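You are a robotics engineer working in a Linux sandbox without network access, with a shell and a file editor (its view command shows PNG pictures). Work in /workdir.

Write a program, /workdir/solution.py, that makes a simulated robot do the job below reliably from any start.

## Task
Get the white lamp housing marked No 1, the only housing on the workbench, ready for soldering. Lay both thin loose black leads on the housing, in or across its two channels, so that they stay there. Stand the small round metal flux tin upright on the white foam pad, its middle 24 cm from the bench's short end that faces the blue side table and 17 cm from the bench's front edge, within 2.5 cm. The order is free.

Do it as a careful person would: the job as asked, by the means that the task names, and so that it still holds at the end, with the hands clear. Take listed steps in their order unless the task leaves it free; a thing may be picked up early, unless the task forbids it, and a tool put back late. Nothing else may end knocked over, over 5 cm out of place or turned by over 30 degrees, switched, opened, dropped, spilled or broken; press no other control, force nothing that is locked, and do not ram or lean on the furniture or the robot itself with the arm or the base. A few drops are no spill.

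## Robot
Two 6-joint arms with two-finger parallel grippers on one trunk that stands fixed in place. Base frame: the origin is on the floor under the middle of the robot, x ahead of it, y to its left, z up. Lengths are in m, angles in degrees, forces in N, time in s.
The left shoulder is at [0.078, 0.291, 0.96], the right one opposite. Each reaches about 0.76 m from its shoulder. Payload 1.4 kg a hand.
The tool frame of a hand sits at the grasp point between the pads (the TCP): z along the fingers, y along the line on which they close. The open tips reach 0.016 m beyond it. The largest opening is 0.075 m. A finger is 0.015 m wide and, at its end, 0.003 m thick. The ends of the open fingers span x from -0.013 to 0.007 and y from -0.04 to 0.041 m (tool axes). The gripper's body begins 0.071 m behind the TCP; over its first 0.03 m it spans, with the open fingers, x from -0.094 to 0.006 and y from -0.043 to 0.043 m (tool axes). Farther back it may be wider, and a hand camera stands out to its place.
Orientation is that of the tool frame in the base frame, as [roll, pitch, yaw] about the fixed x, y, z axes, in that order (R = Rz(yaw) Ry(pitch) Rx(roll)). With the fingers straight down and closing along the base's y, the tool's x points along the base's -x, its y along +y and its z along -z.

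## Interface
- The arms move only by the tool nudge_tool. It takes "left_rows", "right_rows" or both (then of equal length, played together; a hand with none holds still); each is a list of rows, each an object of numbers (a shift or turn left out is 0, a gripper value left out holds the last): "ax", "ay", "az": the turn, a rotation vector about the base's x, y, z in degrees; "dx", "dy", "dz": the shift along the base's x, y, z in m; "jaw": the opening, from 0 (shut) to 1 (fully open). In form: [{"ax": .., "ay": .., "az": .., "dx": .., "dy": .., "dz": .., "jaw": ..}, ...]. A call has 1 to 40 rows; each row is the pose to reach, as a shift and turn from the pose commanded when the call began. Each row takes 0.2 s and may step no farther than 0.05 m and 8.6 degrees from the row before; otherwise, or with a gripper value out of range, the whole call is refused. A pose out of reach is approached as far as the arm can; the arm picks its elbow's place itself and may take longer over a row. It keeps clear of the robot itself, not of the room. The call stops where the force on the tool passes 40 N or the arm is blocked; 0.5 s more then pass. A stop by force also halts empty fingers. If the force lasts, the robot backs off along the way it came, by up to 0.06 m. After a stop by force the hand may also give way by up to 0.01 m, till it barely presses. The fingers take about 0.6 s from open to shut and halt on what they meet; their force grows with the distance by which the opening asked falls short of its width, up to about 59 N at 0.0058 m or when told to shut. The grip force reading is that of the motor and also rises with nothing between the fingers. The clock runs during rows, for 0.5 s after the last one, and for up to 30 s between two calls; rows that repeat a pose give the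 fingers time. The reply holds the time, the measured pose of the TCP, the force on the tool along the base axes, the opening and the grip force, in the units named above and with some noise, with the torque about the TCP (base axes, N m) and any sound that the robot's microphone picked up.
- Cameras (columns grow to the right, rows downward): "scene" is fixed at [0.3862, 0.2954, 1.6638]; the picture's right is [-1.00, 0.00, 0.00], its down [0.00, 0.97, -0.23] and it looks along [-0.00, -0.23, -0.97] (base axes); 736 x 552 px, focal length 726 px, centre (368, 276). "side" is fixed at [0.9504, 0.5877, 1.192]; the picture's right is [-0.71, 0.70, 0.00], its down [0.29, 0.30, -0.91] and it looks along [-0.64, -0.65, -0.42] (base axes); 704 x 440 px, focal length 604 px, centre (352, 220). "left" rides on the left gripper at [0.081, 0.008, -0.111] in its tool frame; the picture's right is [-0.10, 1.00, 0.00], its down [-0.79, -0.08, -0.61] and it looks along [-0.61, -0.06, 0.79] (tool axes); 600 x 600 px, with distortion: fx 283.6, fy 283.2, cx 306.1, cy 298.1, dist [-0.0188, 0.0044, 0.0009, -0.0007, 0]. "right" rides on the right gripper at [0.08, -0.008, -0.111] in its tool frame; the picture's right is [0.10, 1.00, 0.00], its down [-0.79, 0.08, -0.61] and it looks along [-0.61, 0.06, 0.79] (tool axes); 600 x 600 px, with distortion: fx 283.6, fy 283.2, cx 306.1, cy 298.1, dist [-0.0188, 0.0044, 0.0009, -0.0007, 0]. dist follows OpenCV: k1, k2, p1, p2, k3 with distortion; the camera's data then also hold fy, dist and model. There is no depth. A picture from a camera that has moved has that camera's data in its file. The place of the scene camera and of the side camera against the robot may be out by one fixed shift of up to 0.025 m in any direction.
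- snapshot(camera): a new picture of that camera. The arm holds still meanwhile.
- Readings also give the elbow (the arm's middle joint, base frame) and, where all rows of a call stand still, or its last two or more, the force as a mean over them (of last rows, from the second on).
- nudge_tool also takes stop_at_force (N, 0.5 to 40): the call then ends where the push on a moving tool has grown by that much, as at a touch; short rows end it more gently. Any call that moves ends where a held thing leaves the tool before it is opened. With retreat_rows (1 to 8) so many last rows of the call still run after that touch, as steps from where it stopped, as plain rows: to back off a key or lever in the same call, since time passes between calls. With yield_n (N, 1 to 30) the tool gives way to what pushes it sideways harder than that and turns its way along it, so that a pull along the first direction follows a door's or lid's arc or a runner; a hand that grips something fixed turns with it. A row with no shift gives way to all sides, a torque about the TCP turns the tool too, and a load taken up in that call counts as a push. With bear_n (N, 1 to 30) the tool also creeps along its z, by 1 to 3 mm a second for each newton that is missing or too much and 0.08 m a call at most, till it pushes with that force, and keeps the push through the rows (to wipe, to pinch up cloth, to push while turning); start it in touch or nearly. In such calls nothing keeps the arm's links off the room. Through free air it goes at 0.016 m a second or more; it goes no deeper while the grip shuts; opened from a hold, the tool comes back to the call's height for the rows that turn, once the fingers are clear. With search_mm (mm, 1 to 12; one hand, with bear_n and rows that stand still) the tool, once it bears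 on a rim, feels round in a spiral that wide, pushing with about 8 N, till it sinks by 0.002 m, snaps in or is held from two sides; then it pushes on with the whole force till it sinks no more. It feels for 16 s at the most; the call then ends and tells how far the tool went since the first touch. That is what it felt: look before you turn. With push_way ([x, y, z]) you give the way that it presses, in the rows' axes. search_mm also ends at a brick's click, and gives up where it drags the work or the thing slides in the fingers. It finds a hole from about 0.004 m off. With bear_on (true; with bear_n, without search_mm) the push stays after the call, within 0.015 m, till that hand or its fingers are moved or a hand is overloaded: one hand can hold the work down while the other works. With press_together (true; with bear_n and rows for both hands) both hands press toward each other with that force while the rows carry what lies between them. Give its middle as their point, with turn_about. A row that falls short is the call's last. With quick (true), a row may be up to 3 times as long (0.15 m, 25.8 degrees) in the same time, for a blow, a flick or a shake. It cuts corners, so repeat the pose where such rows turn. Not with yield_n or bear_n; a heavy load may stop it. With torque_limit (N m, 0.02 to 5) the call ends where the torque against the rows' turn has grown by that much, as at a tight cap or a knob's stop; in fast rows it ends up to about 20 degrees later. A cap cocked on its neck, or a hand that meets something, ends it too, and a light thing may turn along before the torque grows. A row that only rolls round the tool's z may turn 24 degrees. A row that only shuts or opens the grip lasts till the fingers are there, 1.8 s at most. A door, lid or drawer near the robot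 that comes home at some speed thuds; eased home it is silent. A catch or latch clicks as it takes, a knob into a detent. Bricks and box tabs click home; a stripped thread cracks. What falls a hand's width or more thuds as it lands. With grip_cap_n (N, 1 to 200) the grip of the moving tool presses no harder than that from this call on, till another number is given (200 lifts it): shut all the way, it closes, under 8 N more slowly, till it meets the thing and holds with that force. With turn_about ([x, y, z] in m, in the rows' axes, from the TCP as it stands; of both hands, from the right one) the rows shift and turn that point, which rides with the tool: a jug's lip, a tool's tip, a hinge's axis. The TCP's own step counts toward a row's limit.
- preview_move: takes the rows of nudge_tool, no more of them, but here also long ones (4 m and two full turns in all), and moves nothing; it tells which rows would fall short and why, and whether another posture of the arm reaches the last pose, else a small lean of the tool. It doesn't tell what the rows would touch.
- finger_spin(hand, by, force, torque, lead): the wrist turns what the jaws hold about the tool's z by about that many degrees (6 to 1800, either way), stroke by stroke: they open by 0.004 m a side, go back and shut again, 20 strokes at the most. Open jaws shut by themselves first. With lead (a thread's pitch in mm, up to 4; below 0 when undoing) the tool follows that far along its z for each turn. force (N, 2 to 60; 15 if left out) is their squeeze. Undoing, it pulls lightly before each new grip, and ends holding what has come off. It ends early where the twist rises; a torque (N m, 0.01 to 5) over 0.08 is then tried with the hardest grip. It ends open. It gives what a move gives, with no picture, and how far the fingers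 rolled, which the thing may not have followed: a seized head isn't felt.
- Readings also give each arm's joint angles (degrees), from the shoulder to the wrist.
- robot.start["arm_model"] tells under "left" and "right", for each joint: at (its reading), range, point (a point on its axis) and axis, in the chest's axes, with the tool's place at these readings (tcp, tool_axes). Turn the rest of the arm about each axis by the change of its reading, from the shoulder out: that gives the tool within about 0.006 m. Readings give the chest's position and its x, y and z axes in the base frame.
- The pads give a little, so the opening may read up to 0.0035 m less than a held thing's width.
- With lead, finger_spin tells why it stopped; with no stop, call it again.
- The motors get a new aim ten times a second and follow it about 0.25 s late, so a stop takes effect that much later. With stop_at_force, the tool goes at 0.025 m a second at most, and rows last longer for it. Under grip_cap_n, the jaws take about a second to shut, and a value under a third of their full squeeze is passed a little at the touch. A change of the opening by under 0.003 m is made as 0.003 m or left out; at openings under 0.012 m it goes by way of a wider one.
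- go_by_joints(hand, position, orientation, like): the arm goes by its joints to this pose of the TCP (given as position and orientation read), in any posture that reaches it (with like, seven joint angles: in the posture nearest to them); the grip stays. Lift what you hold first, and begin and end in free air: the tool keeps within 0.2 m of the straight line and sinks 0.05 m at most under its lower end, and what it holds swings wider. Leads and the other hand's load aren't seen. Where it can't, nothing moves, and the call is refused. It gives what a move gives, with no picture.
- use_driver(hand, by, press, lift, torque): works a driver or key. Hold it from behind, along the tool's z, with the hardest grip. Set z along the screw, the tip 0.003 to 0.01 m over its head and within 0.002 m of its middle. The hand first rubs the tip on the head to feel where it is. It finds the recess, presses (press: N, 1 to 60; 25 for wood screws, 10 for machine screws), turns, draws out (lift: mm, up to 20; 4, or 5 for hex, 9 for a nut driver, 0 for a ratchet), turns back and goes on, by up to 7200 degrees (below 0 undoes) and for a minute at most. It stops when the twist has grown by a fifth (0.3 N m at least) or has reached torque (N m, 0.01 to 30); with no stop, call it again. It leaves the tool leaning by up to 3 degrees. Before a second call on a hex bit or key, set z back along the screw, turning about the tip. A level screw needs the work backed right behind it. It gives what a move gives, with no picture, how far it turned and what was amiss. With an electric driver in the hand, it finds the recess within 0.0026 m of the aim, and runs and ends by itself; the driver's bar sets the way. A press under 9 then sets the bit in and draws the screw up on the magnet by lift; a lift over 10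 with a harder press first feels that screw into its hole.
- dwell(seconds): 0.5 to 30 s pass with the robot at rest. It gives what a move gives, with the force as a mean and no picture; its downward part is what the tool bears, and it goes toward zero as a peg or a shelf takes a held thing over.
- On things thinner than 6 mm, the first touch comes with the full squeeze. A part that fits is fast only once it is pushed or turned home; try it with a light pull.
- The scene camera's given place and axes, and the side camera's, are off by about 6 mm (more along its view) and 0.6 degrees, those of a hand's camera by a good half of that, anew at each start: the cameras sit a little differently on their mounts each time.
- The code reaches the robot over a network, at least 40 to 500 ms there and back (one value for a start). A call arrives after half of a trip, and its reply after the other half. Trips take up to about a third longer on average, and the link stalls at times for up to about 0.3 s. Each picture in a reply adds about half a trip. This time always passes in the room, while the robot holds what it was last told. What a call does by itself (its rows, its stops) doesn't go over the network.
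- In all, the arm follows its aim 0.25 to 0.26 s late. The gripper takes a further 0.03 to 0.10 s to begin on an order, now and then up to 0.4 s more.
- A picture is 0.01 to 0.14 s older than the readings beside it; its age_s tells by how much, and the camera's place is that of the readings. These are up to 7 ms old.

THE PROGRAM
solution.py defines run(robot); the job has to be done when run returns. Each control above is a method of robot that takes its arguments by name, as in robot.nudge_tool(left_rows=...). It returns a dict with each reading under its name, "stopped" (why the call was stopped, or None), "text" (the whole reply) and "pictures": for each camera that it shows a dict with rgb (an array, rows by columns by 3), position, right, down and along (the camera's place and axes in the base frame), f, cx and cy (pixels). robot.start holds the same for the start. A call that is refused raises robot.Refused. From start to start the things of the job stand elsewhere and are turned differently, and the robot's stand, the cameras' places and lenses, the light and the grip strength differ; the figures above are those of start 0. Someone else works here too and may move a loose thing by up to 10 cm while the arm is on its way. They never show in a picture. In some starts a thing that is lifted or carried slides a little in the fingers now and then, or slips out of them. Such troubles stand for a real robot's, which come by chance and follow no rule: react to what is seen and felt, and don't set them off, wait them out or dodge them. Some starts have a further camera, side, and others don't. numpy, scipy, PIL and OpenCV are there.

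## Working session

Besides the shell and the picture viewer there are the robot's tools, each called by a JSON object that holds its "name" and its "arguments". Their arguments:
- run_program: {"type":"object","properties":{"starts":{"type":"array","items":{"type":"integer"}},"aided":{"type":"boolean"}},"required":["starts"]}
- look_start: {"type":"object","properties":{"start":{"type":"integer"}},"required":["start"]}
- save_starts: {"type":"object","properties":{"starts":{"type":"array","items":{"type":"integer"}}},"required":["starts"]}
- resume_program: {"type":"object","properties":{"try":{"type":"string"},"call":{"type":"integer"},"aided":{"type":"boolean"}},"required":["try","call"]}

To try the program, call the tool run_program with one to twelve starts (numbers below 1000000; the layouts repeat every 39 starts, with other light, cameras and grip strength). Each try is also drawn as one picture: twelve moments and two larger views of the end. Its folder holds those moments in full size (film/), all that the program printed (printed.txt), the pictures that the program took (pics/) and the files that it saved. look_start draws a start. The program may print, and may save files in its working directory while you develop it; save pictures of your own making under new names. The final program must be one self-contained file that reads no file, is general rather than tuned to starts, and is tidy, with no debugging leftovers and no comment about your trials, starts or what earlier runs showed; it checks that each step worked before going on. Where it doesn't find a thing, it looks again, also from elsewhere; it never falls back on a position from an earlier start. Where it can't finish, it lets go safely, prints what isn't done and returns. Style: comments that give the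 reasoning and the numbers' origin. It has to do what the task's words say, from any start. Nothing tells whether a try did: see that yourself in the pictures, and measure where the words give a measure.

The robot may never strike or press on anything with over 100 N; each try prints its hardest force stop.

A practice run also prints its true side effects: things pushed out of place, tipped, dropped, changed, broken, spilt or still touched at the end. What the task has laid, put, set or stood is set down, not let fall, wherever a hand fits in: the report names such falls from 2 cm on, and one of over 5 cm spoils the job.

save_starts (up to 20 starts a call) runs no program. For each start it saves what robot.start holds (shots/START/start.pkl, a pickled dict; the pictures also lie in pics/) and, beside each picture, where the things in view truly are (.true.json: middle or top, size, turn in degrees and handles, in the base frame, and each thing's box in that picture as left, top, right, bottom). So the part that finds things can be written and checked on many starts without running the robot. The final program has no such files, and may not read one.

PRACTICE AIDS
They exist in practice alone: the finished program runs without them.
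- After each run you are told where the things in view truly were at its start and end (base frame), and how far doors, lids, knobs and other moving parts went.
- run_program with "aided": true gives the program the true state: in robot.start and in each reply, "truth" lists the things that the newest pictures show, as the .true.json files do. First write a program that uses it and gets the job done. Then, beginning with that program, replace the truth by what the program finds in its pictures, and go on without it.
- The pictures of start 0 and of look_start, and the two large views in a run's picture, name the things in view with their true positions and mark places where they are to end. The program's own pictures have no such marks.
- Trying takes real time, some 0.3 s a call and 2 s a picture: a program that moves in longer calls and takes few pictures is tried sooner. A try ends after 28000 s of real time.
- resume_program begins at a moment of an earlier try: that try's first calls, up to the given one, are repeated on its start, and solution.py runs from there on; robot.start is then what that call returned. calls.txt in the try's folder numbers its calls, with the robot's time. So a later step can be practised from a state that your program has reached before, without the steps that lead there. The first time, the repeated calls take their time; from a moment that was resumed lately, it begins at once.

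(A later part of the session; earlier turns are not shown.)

```bash
cd /workdir; cat src/a_base.py src/b_see.py
```

```text
import contextlib
import itertools

import cv2
import numpy as np
from scipy import ndimage
from scipy.spatial import cKDTree
from scipy.spatial.transform import Rotation

UP = np.array([0.0, 0.0, 1.0])
BENCH_Z = 0.760
PAD_Z = 0.762
LEAD_Z = 0.766
HOUSING_Z = 0.811
LAID_Z = HOUSING_Z + 0.004
FLANGE = np.array([0.0709, 0.0491])
GASKET = np.array([0.0618, 0.0154])
CHANNEL_OFFSET = 0.0226
WORK_AREA = np.array([[0.25, -0.35], [0.90, 0.58]])


def turn(axis, degrees):
    """Rotation matrices about one axis, for an angle or an array of angles."""
    vector = np.radians(degrees)[..., None] * np.asarray(axis, float)
    return Rotation.from_rotvec(vector.reshape(-1, 3)).as_matrix().reshape(vector.shape + (3,))


def heading(degrees):
    angle = np.radians(degrees)
    return np.stack([np.cos(angle), np.sin(angle), 0 * angle], -1)


def bearing(vector):
    return np.degrees(np.arctan2(vector[..., 1], vector[..., 0]))


def at_height(xy, z):
    xy = np.asarray(xy, float)[..., :2]
    return np.concatenate([xy, np.broadcast_to(z, xy.shape[:-1])[..., None]], -1)


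def polyline(corners, step=0.004):
    corners = np.asarray(corners, float)
    return np.vstack([np.linspace(a, b, int(np.linalg.norm(b - a) / step) + 2)
                      for a, b in zip(corners, corners[1:])])


def climb(score, start, spread, rounds=14, size=300):
    """Maximise score (rows of parameters -> values) by sampling round the best rows so far."""
    rng = np.random.default_rng(0)
    spread = np.asarray(spread, float)
    best = start + spread * rng.normal(size=(4 * size, len(spread)))
    values = score(best)
    for k in range(rounds):
        keep = np.argsort(-values)[:size // 10]
        best, values = best[keep], values[keep]
        a, b, c = best[rng.integers(len(best), size=(3, size))]
        trial = a + 0.6 * (b - c) + 0.3 * 0.8 ** k * spread * rng.normal(size=a.shape)
        best, values = np.vstack([best, trial]), np.r_[values, score(trial)]
    return best[values.argmax()], values.max()


class View:
    """One picture with the geometry of its camera."""

    def __init__(self, picture, shift=0.0, wobble=0.0):
        self.rgb, self.wobble = picture["rgb"].astype(np.float32), wobble
        self.position = np.array(picture["position"]) + shift
        self.axes = np.array([picture["right"], picture["down"], picture["along"]])
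        self.focal = np.array([picture["f"], picture.get("fy", picture["f"])])
        self.centre = np.array([picture["cx"], picture["cy"]])
        self.dist = picture.get("dist", np.zeros(5))
        self.hidden = np.zeros(self.rgb.shape[:2], np.float32)

    def project(self, points):
        local = (points - self.position) @ self.axes.T
        depth = np.maximum(local[..., 2], 1e-3)
        x, y = np.clip(local[..., 0] / depth, -2, 2), np.clip(local[..., 1] / depth, -2, 2)
        k1, k2, p1, p2, k3 = self.dist
        r2 = x * x + y * y
        gain = 1 + r2 * (k1 + r2 * (k2 + r2 * k3))
        return self.centre + self.focal * np.stack([x * gain + 2 * p1 * x * y + p2 * (r2 + 2 * x * x),
                                                    y * gain + p1 * (r2 + 2 * y * y) + 2 * p2 * x * y], -1)

    def outline(self, points):
        """A mask of the picture's part that a convex body with these points covers."""
        return cv2.fillConvexPoly(np.zeros_like(self.hidden), cv2.convexHull(np.int32(self.project(points))), 1.0)

    def shade(self, blur=0.6):
        """Log brightness, in which contrasts don't depend on the light."""
        return np.log(cv2.GaussianBlur(self.rgb.mean(2), (0, 0), blur) + 10)


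def lookup(image, pixels, outside=0.0):
    """Bilinear samples of an image at an array of (column, row) pairs."""
    grid = pixels.reshape(-1, pixels.shape[-2], 2).astype(np.float32)
    values = cv2.remap(image, grid, None, cv2.INTER_LINEAR, borderValue=(outside,) * 4)
    return values.reshape(pixels.shape[:-1] + image.shape[2:])


class Chart:
    """A view redrawn from straight above on a level plane: rows along x, columns along y."""

    def __init__(self, view, z, area=WORK_AREA, pitch=0.001):
        self.low, self.pitch, self.z = np.asarray(area[0])[:2], pitch, z
        axes = [np.arange(area[0][k], area[1][k], pitch) for k in (0, 1)]
        self.xy = np.stack(np.meshgrid(*axes, indexing="ij"), -1)
        pixels = view.project(at_height(self.xy, z))
        self.rgb = lookup(view.rgb, pixels)
        self.seen = lookup(view.hidden, pixels, 1.0) < 0.01
        self.matt = cv2.morphologyEx(self.rgb, cv2.MORPH_OPEN, self.disc(0.003))
        bright = self.matt[self.seen] if self.seen.any() else np.ones((1, 3))
        self.white = np.median(bright[bright[:, 1] >= np.percentile(bright[:, 1], 85)], axis=0)

    def disc(self, radius):
        return cv2.getStructuringElement(cv2.MORPH_ELLIPSE, (2 * round(radius / self.pitch) + 1,) * 2)

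    def tone(self, image):
        """Log colour against the white of the pad, free of exposure and colour cast."""
        return np.log((image + 8) / (self.white + 8)).astype(np.float32)

    def at(self, image, points):
        return lookup(image.astype(np.float32), ((points[..., :2] - self.low) / self.pitch)[..., ::-1])


def find_bench(view):
    """The front corner at the short end, and the directions from it into the bench."""
    chart = Chart(view, BENCH_Z)
    tone = cv2.GaussianBlur(chart.tone(chart.matt), (0, 0), 1.0)
    brown = np.where(chart.seen & (tone[..., 1] < -0.35), tone[..., 0] - tone[..., 2], np.nan)
    middle = WORK_AREA.mean(0)
    depth, run = np.arange(-0.33, 0.0, 0.001), np.arange(-0.46, 0.46, 0.002)

    def strip(angle):
        grid = middle + depth[:, None, None] * heading(angle)[:2] + run[:, None] * heading(angle + 90)[:2]
        band = chart.at(brown, grid)
        ridge = band - np.maximum(np.roll(band, 9, 0), np.roll(band, -9, 0))
        return np.clip(np.nan_to_num(ridge), 0, 0.25) / 0.25, grid

    angle = max(np.arange(-15.0, 15.1, 1.0), key=lambda a: strip(a)[0].sum(1).max())
    angle = max(angle + np.arange(-0.75, 0.8, 0.25), key=lambda a: strip(a)[0].sum(1).max())
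    ridge, grid = strip(angle)
    row = ndimage.gaussian_filter1d(ridge.sum(1), 2).argmax()
    if ridge[row].sum() * 0.002 < 0.10:
        return None
    inward, along = heading(angle)[:2], heading(angle + 90)[:2]
    band = grid[row] + np.arange(0.008, 0.14, 0.002)[:, None, None] * inward
    colour = chart.at(tone, band)
    plain = (chart.at(chart.seen, band) > 0.99)
    pad = ndimage.binary_opening(plain & (colour[..., 1] > -0.3), np.ones((15, 40)))
    if not pad.any():
        return None
    pad = ndimage.binary_dilation(pad, iterations=3)
    plain &= ~pad
    glint = chart.at(cv2.blur(np.float32(chart.tone(chart.rgb)[..., 1] - tone[..., 1] > 0.3), (2, 2)), band)

    def step(values, width):
        """What each place along the edge has just before it, less what it has just after."""
        kernel = np.r_[np.ones(width), 0, -np.ones(width)] / width
        return ndimage.correlate1d(values, kernel, axis=min(1, values.ndim - 1))

    usable = ndimage.minimum_filter1d(plain, 7, axis=1)
    count = usable.sum(0) + 10
    change = np.linalg.norm(step(np.stack([colour[..., 1], 4 * (colour[..., 0] - colour[..., 1]),
                                           4 * (colour[..., 2] - colour[..., 1])], -1), 3), axis=-1)
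    cues = np.array([(np.minimum(change / 0.3, 1) * usable).sum(0) / count,
                     np.clip(step((glint * plain).sum(0) / (plain.sum(0) + 10), 8) / 0.1, 0, 1),
                     np.clip(step(ridge[row - 2:row + 3].max(0), 12) / 0.7, 0, 1)])
    pad_end = np.flatnonzero(pad.any(0))[-1]
    total = cues.sum(0) * (run > run[pad_end] - 0.01) * (usable.sum(0) > 8)
    column = total.argmax()
    D('  bench', cues[:, column], ridge[row].sum() * 0.002, angle, np.where(np.abs(run-run[column])>0.015,total,0).max())  #D
    if total[column] < 0.8:
        return None
    return grid[row, column] - 0.0045 * inward, inward, -along


def housing_pattern(a, b):
    """Log brightness of the housing's top at a along it and b across; nan beside it."""
    local = np.abs(np.stack([a, np.abs(b) - CHANNEL_OFFSET], -1))
    value = np.where((local < GASKET + 0.001).all(-1), -1.0, 0.0)
    return np.where((np.abs(a) < FLANGE[0]) & (np.abs(b) < FLANGE[1]), value, np.nan)


def placed(points, poses):
    """Model points under many poses: rows of x, y, z, yaw and two tilts (degrees)."""
    R = Rotation.from_euler("zxy", poses[:, 3:6], degrees=True).as_matrix()
    return poses[:, None, :3] + points @ R.transpose(0, 2, 1)


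def find_housing(view, area=WORK_AREA, expected=None):
    """The middle of the housing's top as x, y, z, yaw of its long side and two tilts."""
    chart = Chart(view, HOUSING_Z, area, 0.002)
    tone = np.clip(chart.tone(chart.rgb)[..., 1], -0.8, -0.2) + 0.5
    tone = np.where(chart.seen, tone, 0).astype(np.float32)
    u, v = np.meshgrid(*[np.arange(-44, 45) * chart.pitch] * 2, indexing="ij")
    best = (-1.0,)
    for yaw in range(0, 180, 5):
        c, s = heading(yaw)[:2]
        pattern = housing_pattern(u * c + v * s, v * c - u * s)
        kernel = np.nan_to_num(pattern - np.nanmean(pattern))
        match = cv2.filter2D(tone, -1, kernel / np.abs(kernel).sum(), borderType=cv2.BORDER_CONSTANT)
        best = max(best, (match.max(), yaw, match.argmax()))
    guesses = [np.r_[chart.xy.reshape(-1, 2)[best[2]], HOUSING_Z, best[1], 0, 0], expected]

    def frame(half, grow, offsets=(CHANNEL_OFFSET, -CHANNEL_OFFSET)):
        t, one = np.linspace(-0.8, 0.8, 9), np.ones(9)
        side = np.vstack([np.c_[t * half[0], one * (half[1] + grow)], np.c_[one * (half[0] + grow), t * half[1]]])
        return at_height(np.vstack([sign * side + [0, offset] for offset in offsets for sign in (1, -1)]), 0.0)

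    def fit(pairs, blur, start, spread):
        light, dark = (np.vstack(points) for points in zip(*pairs))
        shade = view.shade(blur)

        def score(poses):
            a, b = (lookup(shade, view.project(placed(points, poses))) for points in (light, dark))
            return np.tanh(2 * (a - b)).mean(1)

        return climb(score, start, spread, size=200)

    broad = [(frame(GASKET, 0.004), frame(GASKET, -0.006)), (frame(FLANGE, -0.002, [0]), frame(FLANGE, 0.002, [0]))]
    fine = [(frame(GASKET, 0.003), frame(GASKET, 0)), (frame(GASKET, -0.0022), frame(GASKET, 0)),
            (frame(GASKET, -0.0022), frame(GASKET, -0.005))]
    spread = np.array([0.004, 0.004, 0.012, 2.0, view.wobble, view.wobble])
    rough = [fit(broad, 2.0, guess, spread)[0] for guess in guesses if guess is not None]
    pose, value = max((fit(broad + fine, 0.6, pose, spread * [0.4, 0.4, 0.7, 0.5, 0.5, 0.5]) for pose in rough),
                      key=lambda found: found[1])
    D('  housing', pose, best[0], value)  #D
    return pose if value > 0.3 else None


def sight_housing(view, surveyed):
    """The housing's pose as another camera sees it, or None if it is gone or has been turned."""
    pose = find_housing(view, [surveyed[:2] - 0.16, surveyed[:2] + 0.16], surveyed)
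    return None if pose is None or abs((pose[3] - surveyed[3] + 90) % 180 - 90) > 12 else pose
```

```bash
cd /workdir; cat src/c_leads.py src/d_tin.py
```

```text
LEAD_LENGTH = 0.14


def find_cable(view, area=WORK_AREA):
    """Points of the iron's yellow cable."""
    chart = Chart(view, LEAD_Z, area, 0.002)
    tone = chart.tone(chart.rgb)
    yellow = (tone[..., 1] - tone[..., 2] > 0.55) & (tone[..., 0] - tone[..., 1] < 0.3) & (tone[..., 1] > -0.7)
    broad = cv2.dilate(cv2.erode(np.uint8(yellow), chart.disc(0.008)), chart.disc(0.014))
    return at_height(chart.xy[yellow & chart.seen & (broad == 0)], LEAD_Z)


def trace(chart, ridge, middle, yaw, bend):
    """Follow a dark line from a rough arc to both of its ends; gives its points, or None."""
    run, aside = np.arange(-0.13, 0.131, 0.002), np.arange(-0.04, 0.0401, 0.001)
    arc = middle + run[:, None] * heading(yaw)[:2] + (bend * run ** 2 / 2)[:, None] * heading(yaw + 90)[:2]
    grid = arc[:, None] + aside[:, None] * heading(yaw + 90)[:2]
    gain = chart.at(ridge, grid) - 0.3
    centre = len(run) // 2
    halves = []
    for part in (gain[centre:], gain[centre::-1]):
        total, choices = np.zeros(len(aside)), []
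        for row in part[::-1]:
            options = np.stack([np.zeros_like(total), np.roll(total, 1) - 0.25, total, np.roll(total, -1) - 0.25])
            choices.append(options.argmax(0))
            total = row + options.max(0)
        halves.append((total, choices[::-1]))
    first = np.argmax(halves[0][0] + halves[1][0] - 100 * (np.abs(aside) > 0.005))
    cells = []
    for sign, (_, choices) in zip((1, -1), halves):
        column = first
        for k, choice in enumerate(choices):
            cells.append((centre + sign * k, column))
            if choice[column] == 0:
                break
            column = (column + choice[column] - 2) % len(aside)
    rows, columns = np.array(sorted(set(cells))).T
    if len(rows) < 10:
        return None
    offset = np.polyval(np.polyfit(run[rows], aside[columns], 4), run[rows])
    return arc[rows] + offset[:, None] * heading(yaw + 90)[:2]


def dark_lines(chart, darkness=0.55):
    """How much each place looks like a thin black line on a lighter ground, from 0 to 1."""
    green = cv2.GaussianBlur(chart.tone(chart.matt)[..., 1], (0, 0), 0.7)
    ground = cv2.morphologyEx(green, cv2.MORPH_CLOSE, chart.disc(0.007))
    ridge = np.clip((ground - green - 0.15) / 0.45, 0, 1) * np.clip((-darkness - green) / 0.3, 0, 1)
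    return ridge * (ground > -1.15) * ndimage.binary_erosion(chart.seen, iterations=3)


def new_lines(chart, before):
    """How much each place looks like a thin line that an earlier chart doesn't have, from 0 to 1."""
    darker = cv2.GaussianBlur((before.tone(before.matt) - chart.tone(chart.matt))[..., 1], (0, 0), 0.7).clip(0)
    return np.clip((darker - cv2.morphologyEx(darker, cv2.MORPH_OPEN, chart.disc(0.007)) - 0.1) / 0.3, 0, 1)


def find_leads(chart, ridge, faint, yaws=range(0, 180, 5), cover=0.8, shortest=0.075):
    """Centre lines of the leads, the clearest first: spotted on the map ridge, traced on the map faint."""
    D.ridge = chart, ridge.copy()  #D
    ridge, run, leads = ridge.copy(), np.linspace(-0.05, 0.05, 26), []
    for _ in range(4):
        broad, seeds = cv2.dilate(ridge, chart.disc(0.002)), chart.xy[::2, ::2][ridge[::2, ::2] > 0.5]
        if not len(seeds):
            break
        best = (0.0,)
        for yaw, bend in itertools.product(yaws, (-6, -3, 0, 3, 6)):
            shape = run[:, None] * heading(yaw)[:2] + (bend * run ** 2 / 2)[:, None] * heading(yaw + 90)[:2]
            share = chart.at(broad, seeds[:, None] + shape).mean(1)
            best = max(best, (share.max(), share.argmax(), yaw, bend))
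        D('  lead candidate', best[0], seeds[best[1]])  #D
        line = trace(chart, faint, seeds[best[1]], *best[2:]) if best[0] > cover else None
        if line is None:
            break
        D('    strength', 'length', np.linalg.norm(line[-1] - line[0]))  #D
        if shortest < np.linalg.norm(line[-1] - line[0]) < 0.19:
            leads.append(at_height(line, chart.z))
        near = np.zeros(ridge.shape, np.uint8)
        cv2.polylines(near, [np.int32((line - chart.low)[:, ::-1] / chart.pitch)], False, 1, 9)
        ridge[near > 0] = ridge[near > 0].clip(max=0.4)
    return leads


def bare_wire(view, line):
    """For each point of a lead, from 0 to 1, how much it shows the thin red wire rather than sleeve or plug."""
    colour = np.log(lookup(cv2.GaussianBlur(view.rgb, (0, 0), 0.8), view.project(line)[None])[0] + 8)
    red = ndimage.uniform_filter1d(1.4 * colour[:, 0] - colour[:, 1], 5)
    return np.clip((red - np.percentile(red, 30) - 0.05) / 0.2, 0, 1)


def track_lead(view, line, about, aside, lengthwise):
    """How far a lead lies from its expected line, judged mostly near its point about; None if it isn't there."""
    weight = 0.3 + np.exp(-(np.linalg.norm(line - about, axis=1) / 0.03) ** 2)
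    line = raised(view, line, about[2])
    chart = Chart(view, about[2], [about - 0.16, about + 0.16])
    ridge, seen = dark_lines(chart, 0.4), ndimage.binary_erosion(chart.seen, iterations=5)
    along, across = heading(bearing(line[-1] - line[0]) + np.array([0.0, 90.0]))
    a, b, twist = options(np.linspace(-lengthwise, lengthwise, 13), np.linspace(-aside, aside, 61), range(-10, 11, 2))
    shifts = a[:, None] * along + b[:, None] * across
    lines = about + shifts[:, None] + (line - about) @ turn(UP, twist).transpose(0, 2, 1)
    match = chart.at(np.where(seen, cv2.GaussianBlur(ridge, (0, 0), 1.5), 0.4), lines) @ weight / weight.sum()
    best = (match - 50 * (shifts ** 2).sum(1)).argmax()
    visible = weight * chart.at(seen, lines[best][None])[0] / weight.sum()
    found = chart.at(cv2.dilate(ridge, chart.disc(0.005)), lines[best][None])[0]
    D('  track', a[best], b[best], twist[best], 'seen', visible.sum(), 'cover', found @ visible / (visible.sum() + 1e-9))  #D
    D.line = lines[best]  #D
    return shifts[best] if visible.sum() > 0.25 and found @ visible > 0.55 * visible.sum() else None


def held_end(view, tip, toward):
    """The end of a held lead on the side of the hand's camera; None unless it stands out against the pad."""
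    chart = Chart(view, tip[2], [tip - 0.16, tip + 0.16])
    ridge, run = dark_lines(chart, 0.4), np.linspace(0.008, 0.03, 12)[:, None]
    yaws = bearing(toward) + np.arange(-35, 36, 2.5)
    yaw = yaws[chart.at(ridge, tip + run * heading(yaws)[:, None]).mean(1).argmax()]
    line = trace(chart, ridge, (tip + 0.02 * heading(yaw))[:2], yaw, 0)
    if line is None:
        return None
    beyond = line[-1] + np.linspace(0.004, 0.012, 5)[:, None] * heading(bearing(line[-1] - line[-8]))[:2]
    clear = chart.at(chart.seen * (chart.tone(chart.matt)[..., 1] > -0.5), beyond[None])
    D.line = at_height(line, tip[2])  #D
    return at_height(line[-1], tip[2]) if clear.min() > 0.9 else None


def within(pose, half, points, margin=0.0):
    """Which points lie over a rectangle with these half sides."""
    local = (points[..., :2] - pose[:2]) @ turn(UP, pose[3])[:2, :2]
    return (np.abs(local) < half + margin).all(-1)


def raised(view, points, height):
    """Where the rays from the camera through the points pass the level height."""
    rays = points - view.position
    return view.position + rays * ((height - view.position[2]) / rays[..., 2])[..., None]


PLATE = np.array([0.087, 0.0605])
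PLATE_Z = 0.772
STAND_RODS = [
    (0.004, [(0.051, -0.038, 0.83), (-0.003, -0.038, 0.83), (-0.012, -0.004, 0.83), (-0.014, 0.03, 0.83), (0.05, 0.05, 0.815)]),
    (0.006, [(0.011, 0.051, 0.772), (0.063, 0.052, 0.845), (0.085, 0.051, 0.772), (0.045, 0.051, 0.80)]),
    (0.006, [(0.008, -0.041, 0.772), (0.053, -0.041, 0.855), (0.085, -0.041, 0.772), (0.045, -0.041, 0.80)]),
    (0.024, [(0.031, -0.066, 0.862), (0.098, -0.050, 0.82)]),
    (0.013, [(0.013, -0.068, 0.86), (-0.009, -0.074, 0.863), (-0.097, -0.105, 0.876), (-0.125, -0.112, 0.879)]),
    (0.004, [(-0.125, -0.112, 0.875), (-0.097, -0.113, 0.80), (-0.087, -0.11, 0.77)])]
TIN_RADIUS, TIN_HEIGHT, FLUX_DEPTH = 0.031, 0.023, 0.011


def find_stand(view, bench):
    """The soldering stand's pose, from its dark, warm-coloured plate and the iron's cream handle."""
    chart = Chart(view, PLATE_Z, pitch=0.002)
    tone = chart.tone(cv2.GaussianBlur(view.rgb, (0, 0), 1.0))
    warm = tone[..., 0] - tone[..., 2]
    dark = np.float32((warm > 0.0) & (tone[..., 1] < -0.8) | (tone[..., 1] < -1.4)) * (1 - view.hidden)
    cream = np.float32((warm > 0.1) & (warm < 0.55) & (tone[..., 1] > -0.6))
    corners = np.array([[1, 1], [1, -1], [-1, -1], [-1, 1], [1, 1]])
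    parts = [(1.0, dark, at_height(polyline(corners * (PLATE - 0.005), 0.01), PLATE_Z)),
             (-1.0, dark, at_height(polyline(corners * (PLATE + 0.006), 0.01), PLATE_Z)),
             (0.4, dark, polyline(STAND_RODS[3][1])),
             (0.4, cream, polyline([(-0.04, -0.085, 0.868), (-0.09, -0.102, 0.875)]))]
    mass = cv2.blur(lookup(dark, view.project(at_height(chart.xy, PLATE_Z))), (50, 50))
    mass *= on_bench(bench, chart.xy, 0.08) * cv2.dilate(np.float32(chart.tone(chart.matt)[..., 1] > -0.3), chart.disc(0.08))

    def score(rows):
        poses = np.c_[rows[:, :2], 0 * rows[:, 2], rows[:, 2], 0 * rows[:, :2]]
        return sum(weight * lookup(image, view.project(placed(points, poses))).mean(1) for weight, image, points in parts)

    middle = chart.xy.reshape(-1, 2)[mass.argmax()]
    pose, value = max((climb(score, np.r_[middle, yaw], [0.025, 0.025, 25], size=150) for yaw in range(0, 360, 60)),
                      key=lambda found: found[1])
    D('  stand', pose, value)  #D
    return np.r_[pose[:2], 0, pose[2], 0, 0] if value > 1.0 else None


def on_bench(bench, points, margin):
    corner, inward, along = bench
    return ((points[..., :2] - corner) @ inward > margin) & ((points[..., :2] - corner) @ along > margin)


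def seen_from(view, pose):
    """The camera's place in the tin's own axes."""
    return Rotation.from_euler("xy", pose[4:], degrees=True).inv().apply(view.position - pose[:3])


def fit_tin(view, guess, spread, wary=False):
    """Pose of the tin's rim near a guess, from the bright rim, the flux's edge and the foot."""
    radial, eye = heading(np.arange(0, 360, 6.0)), seen_from(view, guess)

    def flanks(radius, depth, width):
        """Points on a circle of the tin, and beside it as the camera sees it: inside and outside."""
        circle = radius * radial - depth * UP
        normal = np.cross(np.cross(UP, radial), eye - circle)
        normal *= width / np.linalg.norm(normal, axis=1, keepdims=True)
        return circle, circle - normal, circle + normal

    toward = eye / max(eye[2], 0.001)
    near = radial @ toward > 0.15 * np.linalg.norm(toward[:2]) + 0.05
    lip = flanks(TIN_RADIUS, 0.001, 0.0023)
    flux = flanks(TIN_RADIUS - 0.0033, FLUX_DEPTH, 0.0015)
    open_to_view = np.linalg.norm((flux[1] - flux[1][:, 2:] * toward)[:, :2], axis=1) < TIN_RADIUS - 0.003
    foot = flanks(TIN_RADIUS - 0.002, TIN_HEIGHT, 0.0015)
    groups = [*lip, flux[1][open_to_view], flux[2][open_to_view], foot[1][near], foot[2][near]]
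    points, cuts = np.vstack(groups), np.cumsum([len(group) for group in groups])[:-1]
    shade = view.shade()

    def score(poses):
        values = lookup(shade, view.project(placed(points, poses)))
        top, inner, outer, paste, wall, side, ground = np.split(values, cuts, axis=1)
        terms = [np.maximum(top - inner, 0), np.abs(top - outer), paste - wall, 0.6 * np.abs(side - ground)]
        change = poses - guess
        unlikely = ((np.hypot(change[:, 4], change[:, 5]) - 5).clip(0) / 5) ** 2 + (change[:, 2] / 0.02) ** 2
        rough = np.hstack([np.abs(np.diff(ring, axis=1)) for ring in (top, inner, wall)])
        return np.tanh(3 * np.hstack(terms)).mean(1) - wary * np.tanh(3 * rough).mean(1) - 0.04 * unlikely

    return climb(score, guess, spread, rounds=18)


def find_tin(view, area, rim_height, least=1.2):
    """The rim's middle: a pale, yellowish disc inside a darker ring that fits the tin's outline."""
    chart = Chart(view, PAD_Z + TIN_HEIGHT, area, 0.002)
    tone = chart.tone(cv2.GaussianBlur(chart.matt, (0, 0), 0.7))
    yellow, light = tone[..., 1] - tone[..., 2], tone[..., 1]
    flux = np.clip((yellow + 0.03) / 0.15, 0, 1) * (yellow < 0.6) * (tone[..., 0] - light < 0.13) * (light > -1.05)
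    flux = cv2.blur(np.float32(flux * chart.seen), (15, 15))
    pale, dark = cv2.blur(light, (4, 4)), cv2.erode(light, chart.disc(0.004))
    ring = [np.clip(chart.at(pale, chart.xy + 0.018 * way) - chart.at(dark, chart.xy + 0.031 * way), -0.1, 0.3) / 0.3
            for way in heading(np.arange(0, 360, 22.5))[:, :2]]
    promise = np.mean(ring, axis=0) * np.sqrt(np.maximum(flux, 0))
    found = []
    for _ in range(5):
        middle = chart.xy.reshape(-1, 2)[promise.argmax()]
        if promise.max() > 0.2:
            pose, value = fit_tin(view, np.r_[middle, rim_height(middle), 0, 0, 0], [0.004, 0.004, 0, 0, 0, 0])
            found.append((value + promise.max(), pose[:3]))
            D('  tin candidate', pose[:2], value, promise.max()) if value + promise.max() > 1.1 else 0  #D
        promise[np.linalg.norm(chart.xy - middle, axis=-1) < 0.03] = 0
    value, rim = max(found, key=lambda f: f[0], default=(0, None))
    return rim if value > least else None


def sight_tin(view, rim):
    """The tin's pose as a hand's camera sees it near the surveyed place, and how well it fits."""
    places = [rim, find_tin(view, [rim[:2] - 0.09, rim[:2] + 0.09], lambda xy: rim[2], 0.0)]
    found = []
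    for place, tilt in itertools.product(places, [np.zeros(3), *(15 * heading(np.arange(0, 360, 60.0)))]):
        if place is not None:
            found.append(fit_tin(view, np.r_[place + 0.005 * UP * tilt.any(), 0, tilt[:2]], [0.008] * 3 + [0, 3, 3], True))
    return fit_tin(view, max(found, key=lambda fit: fit[1])[0], [0.003] * 3 + [0, 2, 2])
```

```bash
cd /workdir; cat src/e_arm.py src/f_plan.py
```

```text
TIP = np.array([0.006, 0.0, 0.016])
CAMERA = np.array([0.081, 0.0, -0.111])
FULL_OPENING = 0.075
HELD = (0.0007, 0.0075)
FINGER_Z = np.array([-0.06, -0.04, -0.016, 0.0, 0.014, 0.016])
FINGER_THICK = np.array([0.030, 0.0205, 0.0099, 0.0058, 0.0036, 0.003])
FINGER_BACK = np.array([-0.094, -0.07, -0.042, -0.024, -0.008, -0.007])
FINGER_RELIEF = np.array([0.009, 0.0066, 0.0033, 0.0015, 0.0006, 0.0005])
HAND_BOXES = [((-0.098, -0.045, -0.085), (0.006, 0.045, -0.058)), ((-0.098, -0.03, -0.19), (-0.014, 0.03, -0.085)),
              ((-0.014, -0.012, -0.116), (0.07, 0.012, -0.106)), ((0.067, -0.022, -0.126), (0.096, 0.022, -0.096))]
JOINT_LAG = np.array([0.22, 0.85, 0.5, 0.35, 0.25, 0.27])
ELBOW, WRIST = 2, 3


class Setback(Exception):
    """A step didn't go as planned; the hand withdraws and the bench is surveyed afresh."""


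def attitude(yaw, lean):
    """Fingers down, their ends swung by lean toward the heading yaw, closing level across it."""
    return turn(UP, yaw) @ turn([0, 1, 0], -np.asarray(lean, float)) @ np.diag([-1.0, 1.0, -1.0])


def rotvec(matrices):
    return Rotation.from_matrix(matrices).as_rotvec()


def box(low, high, step):
    sides = [np.linspace(a, b, int((b - a) / step) + 2) for a, b in zip(low, high)]
    points = np.stack(np.meshgrid(*sides), -1).reshape(-1, 3)
    return points[((points == low) | (points == high)).any(1)]


def finger_points(opening):
    """Surface points of one finger in the tool frame; the other is its mirror image in y."""
    points = []
    for z in np.linspace(0.016, -0.06, 13):
        thick, back = np.interp(z, FINGER_Z, FINGER_THICK), np.interp(z, FINGER_Z, FINGER_BACK)
        points.append(polyline([(TIP[0], opening / 2, z), (TIP[0], opening / 2 + thick, z),
                                (back, opening / 2 + thick, z), (back, opening / 2, z)], 0.009))
    return np.unique(np.vstack(points), axis=0)


def hand_points(opening):
    """Surface points of the whole hand, from the fingertip."""
    finger = finger_points(opening)
    return np.vstack([finger, finger * [1, -1, 1]] + [box(*corners, 0.016) for corners in HAND_BOXES]) - TIP


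def descent(J, error):
    """Damped least-squares joint steps in degrees; each row of J is one joint's effect."""
    return np.degrees(np.linalg.solve(J @ J.transpose(0, 2, 1) + 2e-5 * np.eye(6), J @ error[..., None]))[..., 0]


class Chain:
    """Kinematics of one arm up to the fingertip, for many postures at a time."""

    def __init__(self, start, name):
        model, chest, axes = start["arm_model"][name], np.array(start["chest position"]), np.array(start["chest axes"])
        self.used = np.diff(model["range"])[:, 0] > 0
        self.zero, self.range = np.array(model["at"])[self.used], np.array(model["range"])[self.used]
        self.points = chest + np.array(model["point"])[self.used] @ axes
        self.axes = np.array(model["axis"])[self.used] @ axes
        self.axes /= np.linalg.norm(self.axes, axis=1, keepdims=True)
        self.R = Rotation.from_matrix((np.array(model["tool_axes"]) @ axes).T).as_matrix()
        self.tip = chest + np.array(model["tcp"]) @ axes + self.R @ TIP

    def forward(self, q, joints=False):
        R, shift, points, axes = np.tile(np.eye(3), (len(q), 1, 1)), np.zeros((len(q), 3)), [], []
        for point, axis, angle in zip(self.points, self.axes, (q - self.zero).T):
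            points.append(R @ point + shift)
            axes.append(R @ axis)
            R = R @ turn(axis, angle)
            shift = points[-1] - R @ point
        pose = R @ self.tip + shift, R @ self.R
        return pose + (np.stack(points, 1), np.stack(axes, 1)) if joints else pose

    def limits(self, q, spare):
        low, high = self.range[:, 0] + spare + 0 * q, self.range[:, 1] - spare + 0 * q
        if spare:
            low[:, ELBOW] = 24 + 3 * spare
            high[:, WRIST] = np.minimum(high[:, WRIST], 78 - spare + 0.4 * (q[:, ELBOW] - 40).clip(0))
        return low, high

    def solve(self, tips, Rs, seed=None, spare=3.0):
        """Joint angles for the poses, kept spare degrees inside their ranges, and which poses they reach."""
        tips, Rs = np.reshape(tips, (-1, 3)), np.reshape(Rs, (-1, 3, 3))
        q = np.zeros((len(tips), 6)) + (self.zero * [0, 1, 1, 1, 1, 0] if seed is None else seed)
        q = np.clip(q, *self.limits(q, spare))
        for _ in range(30):
            tip, R, points, axes = self.forward(q, True)
            error = np.hstack([tips - tip, 0.06 * rotvec(Rs @ R.transpose(0, 2, 1))])
            J = np.concatenate([np.cross(axes, tip[:, None] - points), 0.06 * axes], 2)
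            step = descent(J, error)
            low, high = self.limits(q, spare)
            held = (q <= low) & (step < 0) | (q >= high) & (step > 0)
            if held.any():
                step = descent(J * ~held[..., None], error)
            largest = np.abs(step).max(1, keepdims=True)
            q = np.clip(q + step * 25 / np.maximum(largest, 25), low, high)
            if largest.max() < 0.005:
                break
        return q, np.linalg.norm(error, axis=1) < 0.0005

    def line(self, q, tip, R=None, pace=0.02):
        """Postures that take the fingertip from the posture q straight to a pose."""
        (tip0,), (R0,) = self.forward(q[None])
        swing = np.zeros(3) if R is None else rotvec(R @ R0.T)
        count = int(max(np.linalg.norm(tip - tip0) / pace, np.linalg.norm(swing) / 0.1)) + 1
        share = np.linspace(0, 1, count + 1)[1:, None]
        return self.solve(tip0 + share * (tip - tip0), Rotation.from_rotvec(share * swing).as_matrix() @ R0, q)[0]

    def sweep(self, q, goal, pace):
        """Postures evenly between two others; unlike a straight line, they keep within the joints' ranges."""
        tips, Rs = self.forward(np.linspace(q, goal, 9))
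        length = np.linalg.norm(np.diff(tips, axis=0), axis=1).sum()
        swing = np.linalg.norm(rotvec(Rs[1:] @ Rs[:-1].transpose(0, 2, 1)), axis=1).sum()
        return np.linspace(q, goal, int(max(length / pace, swing / 0.11)) + 2)[1:]


class Hand:
    def __init__(self, robot, name):
        self.robot, self.name, self.chain = robot, name, Chain(robot.start, name)
        self.mount, self.bias = np.zeros(3), np.zeros(3)
        self.load = self.grasp = None
        self.tried = []
        self.note(robot.start)
        self.aim = self.q
        side = np.sign(self.chain.points[0, 1])
        self.rest = self.chain.solve(self.chain.points[0] + [0.16, 0.24 * side, 0.08], attitude(52.0 * side, 0.0))[0][0]

    def note(self, reply):
        self.R = Rotation.from_euler("xyz", reply[self.name + "_orientation"], degrees=True).as_matrix()
        self.tip = reply[self.name + "_position"] + self.R @ TIP - self.bias
        self.opening = reply[self.name + "_opening"]
        self.q = self.chain.solve(self.tip, self.R, np.array(reply[self.name + "_joint angles"])[self.chain.used], 0)[0][0]

    def correct(self, bias):
        """Take an offset out of all positions that the arm reads."""
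        self.bias, self.tip = self.bias + bias, self.tip - bias
        self.chain.points, self.chain.tip = self.chain.points - bias, self.chain.tip - bias

    def parked(self):
        return np.abs(self.q - self.rest).max() < 6

    def send(self, aims, jaw=None):
        """Play joint aims as rows."""
        aims = np.vstack([self.chain.sweep(a, b, 0.045) for a, b in zip(np.vstack([self.aim, aims]), aims)])
        for first in range(0, len(aims), 40):
            part = aims[first:first + 40]
            tips, Rs = self.chain.forward(np.vstack([self.aim, part]))
            tcp = tips - Rs @ TIP
            moves = np.hstack([tcp[1:] - tcp[0], np.degrees(rotvec(Rs[1:] @ Rs[0].T))])
            rows = [dict(zip(("dx", "dy", "dz", "ax", "ay", "az"), move)) for move in moves.tolist()]
            if jaw is not None:
                rows = [dict(row, jaw=jaw / FULL_OPENING) for row in rows]
            self.aim, before = part[-1], self.aim
            try:
                self.play(rows)
            except self.robot.Refused as why:
                self.aim = before
                raise Setback(f"a move was refused: {why}")

    def play(self, rows):
        reply = self.robot.nudge_tool(**{self.name + "_rows": rows})
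        self.note(reply)
        D.moved(self, self.chain.forward(self.aim[None])[0][0], reply)  #D
        if reply["stopped"]:
            self.aim = self.q
        if self.load is not None and self.opening < HELD[0]:
            self.load = None
            raise Setback("the thing slipped from the fingers")
        if reply["stopped"]:
            raise Setback(reply["stopped"])

    def follow(self, path, jaw=None):
        """Move through free air along postures."""
        aims, lead = [], self.aim - self.q
        for step, q in zip(np.diff(np.vstack([self.q, path]), axis=0), path):
            lead = np.where(np.abs(step) > 0.04, JOINT_LAG * np.sign(step), lead)
            aims.append(q + lead)
        self.send(np.array(aims), jaw)
        self.aim = self.aim + 0.5 * (self.q - path[-1]).clip(-2, 2)
        D('       miss', ((self.tip - self.chain.forward(path[-1:])[0][0]) * 1000).round(), 'elbow', round(self.q[2]), round(self.q[3]))  #D
        if np.linalg.norm(self.tip - self.chain.forward(path[-1:])[0][0]) > 0.035:
            raise Setback("the hand didn't get where it was sent")

    def move(self, tip, R=None, jaw=None, pace=0.02):
        self.follow(self.chain.line(self.q, tip, R, pace), jaw)

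    def grip(self, opening):
        self.play([{"jaw": opening / FULL_OPENING}])

    def touch_down(self, floor):
        """Sink in 5 mm steps till two of them together gain under 3.5 mm; False if floor comes first."""
        q, tip, R, heights = self.q, self.tip, self.R, []
        while self.tip[2] > floor and tip[2] > floor - 0.02:
            tip = tip - 0.005 * UP
            goal = self.chain.solve(tip, R, q)[0][0]
            self.send((goal + JOINT_LAG * np.sign(goal - q))[None])
            q = goal
            heights.append(self.tip[2])
            if len(heights) > 2 and heights[-3] - heights[-1] < 0.0035:
                return True
        return False

    def ease(self):
        """Take the push off what the hand touches."""
        self.send(self.q[None])

    def view(self):
        view = View(self.robot.snapshot(camera=self.name)["pictures"][self.name], -self.R @ self.mount - self.bias, 3.0)
        finger = finger_points(self.opening)
        for points in (finger, finger * [1, -1, 1], box(*HAND_BOXES[0], 0.02) * [1, 1.3, 1], box(*HAND_BOXES[1], 0.02)):
            view.hidden = np.maximum(view.hidden, view.outline(self.tip + (points - TIP) @ self.R.T))
        return view

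    def calibrate(self, shots):
        """Find how far the camera sits from its stated place, by the outline of the open fingers."""
        z, half, edge, inward = np.linspace(0.014, -0.035, 12), FULL_OPENING / 2, [], []
        for side in (-1, 1):
            edge += [np.c_[0 * z + TIP[0], side * (half + np.interp(z, FINGER_Z, FINGER_THICK)), z],
                     np.c_[np.interp(z, FINGER_Z, FINGER_BACK), side * (half + np.interp(z, FINGER_Z, FINGER_RELIEF)), z],
                     [(TIP[0], side * (half + 0.0017), 0.0167)] * 3]
            inward += [[(0, -side, 0)] * len(z), [(0, side, 0)] * len(z), [(-0.7, 0, -0.7)] * 3]
        edge, inward = np.vstack(edge) - TIP, 0.0007 * np.vstack(inward)
        shots = [(view, np.log(cv2.GaussianBlur(view.rgb, (0, 0), 1.0) + 10), tip, R) for view, tip, R in shots]

        def score(shifts):
            total = 0
            for view, colour, tip, R in shots:
                a, b = (lookup(colour, view.project(tip + (edge + way * inward + shifts[:, None]) @ R.T)) for way in (1, -1))
                total = total + np.tanh(2 * np.abs(a - b).mean(-1)).mean(1)
            return total

        self.mount = climb(score, np.zeros(3), [0.0035] * 3)[0]


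class Obstacles:
    """What stands on the bench, as balls; shift is how far from them a hand's camera has found the things."""

    def __init__(self, parts):
        self.tree = cKDTree(np.vstack([np.zeros((1, 3))] + [points for _, points in parts]))
        self.radii = np.concatenate([[0.0]] + [np.full(len(points), radius) for radius, points in parts] + [[0.0]])
        self.shift = np.zeros(3)

    def gap(self, points, tips, Rs):
        """For each pose, how near the points that ride with the hand come to anything (up to 4 cm)."""
        world = tips[:, None] + points @ Rs.transpose(0, 2, 1) - self.shift
        distance, nearest = self.tree.query(world, distance_upper_bound=0.06)
        lever = np.linalg.norm(points, axis=1)
        room = np.minimum(distance - self.radii[nearest], np.where(lever > 0.1, world[..., 2] - PAD_Z, np.inf))
        return (room - 0.05 * lever).min(1).clip(max=0.04)

    def lane(self, load, tips, Rs, shoulder):
        """The path, bent toward the shoulder till the load passes over the least that is tall."""
        tall = cKDTree((self.tree.data + self.shift)[self.tree.data[:, 2] > PLATE_Z + 0.02, :2])
        aside = heading(bearing(tips[-1] - tips[0]) + 90)
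        aside *= np.sign(aside @ (shoulder - tips[0]))

        def cost(path):
            distance = tall.query((path + Rs @ load.mean(0))[:, :2])[0]
            return ((TIN_RADIUS + 0.012 - distance).clip(0) ** 2).mean() + 0.003 * ((path - tips) ** 2).mean()

        share = np.linspace(0, 1, len(tips))[:, None]
        return min((tips + np.interp(share, [0, peak, 1], [0, width, 0]) * aside
                    for peak, width in options(np.arange(0.15, 0.6, 0.05), np.arange(0, 0.091, 0.005)).T), key=cost)


def options(*ranges):
    return np.array(list(itertools.product(*ranges)), float).T


def pose_cost(hand, tips, Rs, points, obstacles, cost):
    """Add to cost what tight room is worth; poses out of reach, also from 4 cm higher, cost infinitely much."""
    q, able = hand.chain.solve(tips, Rs, spare=6)
    cost = np.where(able, cost + ((58 - q[:, ELBOW]).clip(0) / 15) ** 2, np.inf)
    for tip, R in hand.tried:
        cost += 2 * np.exp(-((tips - tip) ** 2).sum(1) / 0.02 ** 2 - ((Rs - R) ** 2).sum((1, 2)) / 0.5 ** 2)
    if able.any():
        gap = obstacles.gap(points, tips[able], Rs[able])
        above = hand.chain.solve(tips[able] + 0.04 * UP, Rs[able], q[able])[1]
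        cost[able] += np.where(above & (gap > 0.0), 10 * (1 - gap / 0.015).clip(0) ** 2, np.inf)
    return cost


def held_lead(R, end):
    """A pinched lead in the tool's axes: from its end on the camera's side through the tip and on along the jaws."""
    onward = -heading(bearing(R[:, 0])) * max(LEAD_LENGTH - np.linalg.norm(end), 0.0)
    return (polyline([end, np.zeros(3), onward]) + 0.002 * UP) @ R


def off_centre(end):
    """The cost of pinching a lead so far from its end."""
    return np.minimum(((np.linalg.norm(end, axis=-1) - LEAD_LENGTH / 2) / 0.024) ** 2, 4)


def lead_grasps(hand, line, seen, obstacles):
    """Ways to pinch a lead, the best first: cost, tip, attitude, opening, and the end on the camera's side."""
    housing, middle, bare = seen.housing, len(line) // 2, bare_wire(seen.view, line)
    plug = min((2, len(line) - 3), key=lambda k: bare[k])
    places = np.union1d(np.clip(middle + np.arange(-24, 25, 6), 4, len(line) - 5), plug)
    shift, sense, skew, lean = options(places - middle, (0, 180), range(-60, 61, 15), range(10, 46, 7))
    index = np.int32(middle + shift)
    tips = line[index] - (LEAD_Z - PAD_Z) * UP
    yaws = bearing(np.gradient(line, axis=0))[index] + sense + skew
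    Rs, openings = attitude(yaws, lean), 0.026 + 0.0003 * np.abs(skew)
    ends = -heading(yaws) * (LEAD_LENGTH / 2 + np.where(sense, -0.002, 0.002) * shift).clip(0.004)[:, None]
    sight = obstacles.gap(np.linspace(0.25, 1, 8)[:, None] * (CAMERA - TIP), tips + 0.02 * UP, Rs)
    cost = off_centre(ends) + (skew / 25) ** 2 + ((lean - 17) / 20) ** 2 + 4 * (1 - sight / 0.02).clip(0, 1)
    cost += 5 * bare[index]
    on_top = tips[:, 2] > HOUSING_Z - 0.01
    swung = (tips + ends)[:, None] + np.linspace(0, LEAD_LENGTH, 15)[:, None] * heading(yaws)[:, None]
    cost += 1.5 * ~on_top * within(housing, FLANGE, swung, -0.003).sum(1)
    swept = tips[:, None] + np.linspace(-1, 1, 15)[:, None] * (openings[:, None, None] / 2 + 0.005) * Rs[:, None, :, 1]
    solid = housing_pattern(*np.moveaxis((swept - housing[:3]) @ turn(UP, housing[3]), -1, 0)[:2]) == 0
    cost = np.where(on_top & solid.any(1) & ~solid.all(1), np.inf, cost)
    judged = tips + 0.018 * UP * (on_top & within(housing, FLANGE, tips))[:, None]
    for opening in np.unique(openings):
        some = openings == opening
        points = np.vstack([hand_points(opening), np.zeros(3)])
        cost[some] = pose_cost(hand, judged[some], Rs[some], points, obstacles, cost[some])
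    return [(cost[k], tips[k], Rs[k], openings[k], ends[k]) for k in np.argsort(cost)[:40] if np.isfinite(cost[k])]


def way_out(hand, line, tip, R, seen):
    """The level shift that draws a lead, pinched at tip, from under whatever may lie over it; zero if nothing does."""
    snags, lead = cKDTree(seen.snags(line)[:, :2]), np.vstack([line, tip + hand.load @ R.T])[:, :2]
    if line[:, 2].max() > PLATE_Z + 0.02 or snags.query(lead)[0].min() > 0.005:
        return np.zeros(3)
    length, veer = options(np.arange(0.02, 0.121, 0.01), range(0, 360, 15))
    ways = length[:, None] * heading(bearing(R[:, 0]) + veer)
    room = snags.query(lead + ways[:, None, :2])[0].min(1)
    passing = snags.query((tip + np.linspace(0, 1, 13)[:, None] * ways[:, None])[..., :2])[0]
    cost = (length / 0.06) ** 2 + 3 * np.sin(np.radians(veer)) ** 2 + 10 * (1 - room / 0.02).clip(0) ** 2
    free = (passing.min(1) > np.minimum(passing[:, 0] - 0.002, 0.012)) & on_bench(seen.bench, tip + ways, 0.05)
    cost = pose_cost(hand, tip + ways + 0.018 * UP, np.tile(R, (len(ways), 1, 1)), hand_points(0.004),
                     seen.obstacles(line), np.where(free, cost, np.inf))
    D('  way out', ways[cost.argmin()], veer[cost.argmin()], cost.min())  #D
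    return ways[cost.argmin()] * np.isfinite(cost.min())


def lead_place(hand, R, load, housing, laid, obstacles):
    """The best way to lay the held lead across both channels: cost, tip and attitude."""
    slot, sense, slant = options(np.arange(-0.04, 0.041, 0.01), (0, 180), range(-40, 41, 10))
    flat = load @ R.T
    turns = turn(UP, housing[3] + 90 + sense + slant - bearing(flat[-1] - flat[0]))
    lines = flat @ turns.transpose(0, 2, 1)
    tips = at_height(housing[:2] + slot[:, None] * heading(housing[3])[:2] - lines.mean(1)[:, :2], HOUSING_Z)
    cost = (slant / 20) ** 2 + ((np.abs(slot) - 0.02) / 0.015) ** 2
    if laid:
        apart = cKDTree(np.vstack(laid)[:, :2]).query((tips[:, None] + lines)[..., :2])[0].min(1)
        cost += 10 * (1 - apart / 0.022).clip(0) ** 2
    else:
        cost += 0.3 * (slot * (heading(housing[3]) @ (hand.chain.points[0] - housing[:3])) > 0)
    cost = pose_cost(hand, tips + 0.018 * UP, turns @ R, hand_points(0.016), obstacles, cost)
    best = cost.argmin()
    return cost[best], tips[best], turns[best] @ R


def lead_plan(hands, line, seen):
    """The pinch that is best for both picking and laying: cost, hand, line and the grasp's figures; or None."""
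    obstacles, best = seen.obstacles(line), (np.inf,)
    for hand, extra in zip(hands, (0.0, 2.0)):
        for cost, tip, R, opening, end in lead_grasps(hand, line, seen, obstacles) if extra < best[0] else []:
            if cost + extra >= best[0] - 0.3:
                break
            laying = lead_place(hand, R, held_lead(R, end), seen.housing, seen.laid, obstacles)[0]
            cost += extra + min(laying, 4.5 - off_centre(end))
            if cost < best[0]:
                best = cost, hand, line, tip, R, opening, end
    return best if np.isfinite(best[0]) else None


PINCH_DEPTH, PINCH_OPENING = 0.010, 0.021


def tin_points(rim):
    ring = (TIN_RADIUS + 0.001) * heading(np.arange(0, 360, 12.0))
    return rim + np.vstack([ring, ring - TIN_HEIGHT * UP, 0.5 * ring - TIN_HEIGHT * UP])


def wall_point(rim, R, side):
    """Where the fingertips pinch the wall: on the line of closing, down by the flux."""
    return rim + side * (TIN_RADIUS - 0.002) * R[..., 1] - PINCH_DEPTH * UP


def tin_plan(hand, rim, spots, obstacles):
    """The best way to pinch the tin and stand it on the first of the spots that allows it.

    Gives the cost, the side of the wall, the attitude, the spot and the attitude there.
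    """
    side, yaw, lean = options((1, -1), range(-180, 180, 6), range(10, 50, 3))
    Rs, points = attitude(yaw, lean), hand_points(PINCH_OPENING)
    cost = pose_cost(hand, wall_point(rim, Rs, side[:, None]), Rs, points, obstacles, ((lean - 20) / 25) ** 2)
    if np.isinf(cost.min()):
        return (np.inf,)
    grasp, swing = options(np.argsort(cost)[:min(60, np.isfinite(cost).sum())], range(-90, 91, 15))
    grasp = np.int32(grasp)
    turned = turn(UP, swing) @ Rs[grasp]
    for spot in spots:
        total = pose_cost(hand, wall_point(spot, turned, side[grasp, None]), turned, points, obstacles,
                          cost[grasp] + (swing / 90) ** 2)
        best = total.argmin()
        if total[best] < cost.min() + 4:
            return total[best], side[grasp[best]], Rs[grasp[best]], spot, turned[best]
    return (np.inf,)


def refuge(hand, spots, obstacles):
    """Tip and attitude that set the hand's load down on the first of the spots with room for it, or None."""
    index, swing = options(range(len(spots)), range(-120, 121, 30))
    Rs = turn(UP, swing) @ hand.grasp
    loads = hand.load @ Rs.transpose(0, 2, 1)
    tips = at_height(spots[np.int32(index)] - loads.mean(1), PAD_Z - loads[..., 2].min(1))
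    points = np.vstack([hand_points(PINCH_OPENING), hand.load])
    cost = pose_cost(hand, tips + 0.01 * UP, Rs, points, obstacles, 0.1 * index + (swing / 90) ** 2)
    return (tips[cost.argmin()], Rs[cost.argmin()]) if np.isfinite(cost.min()) else None
```

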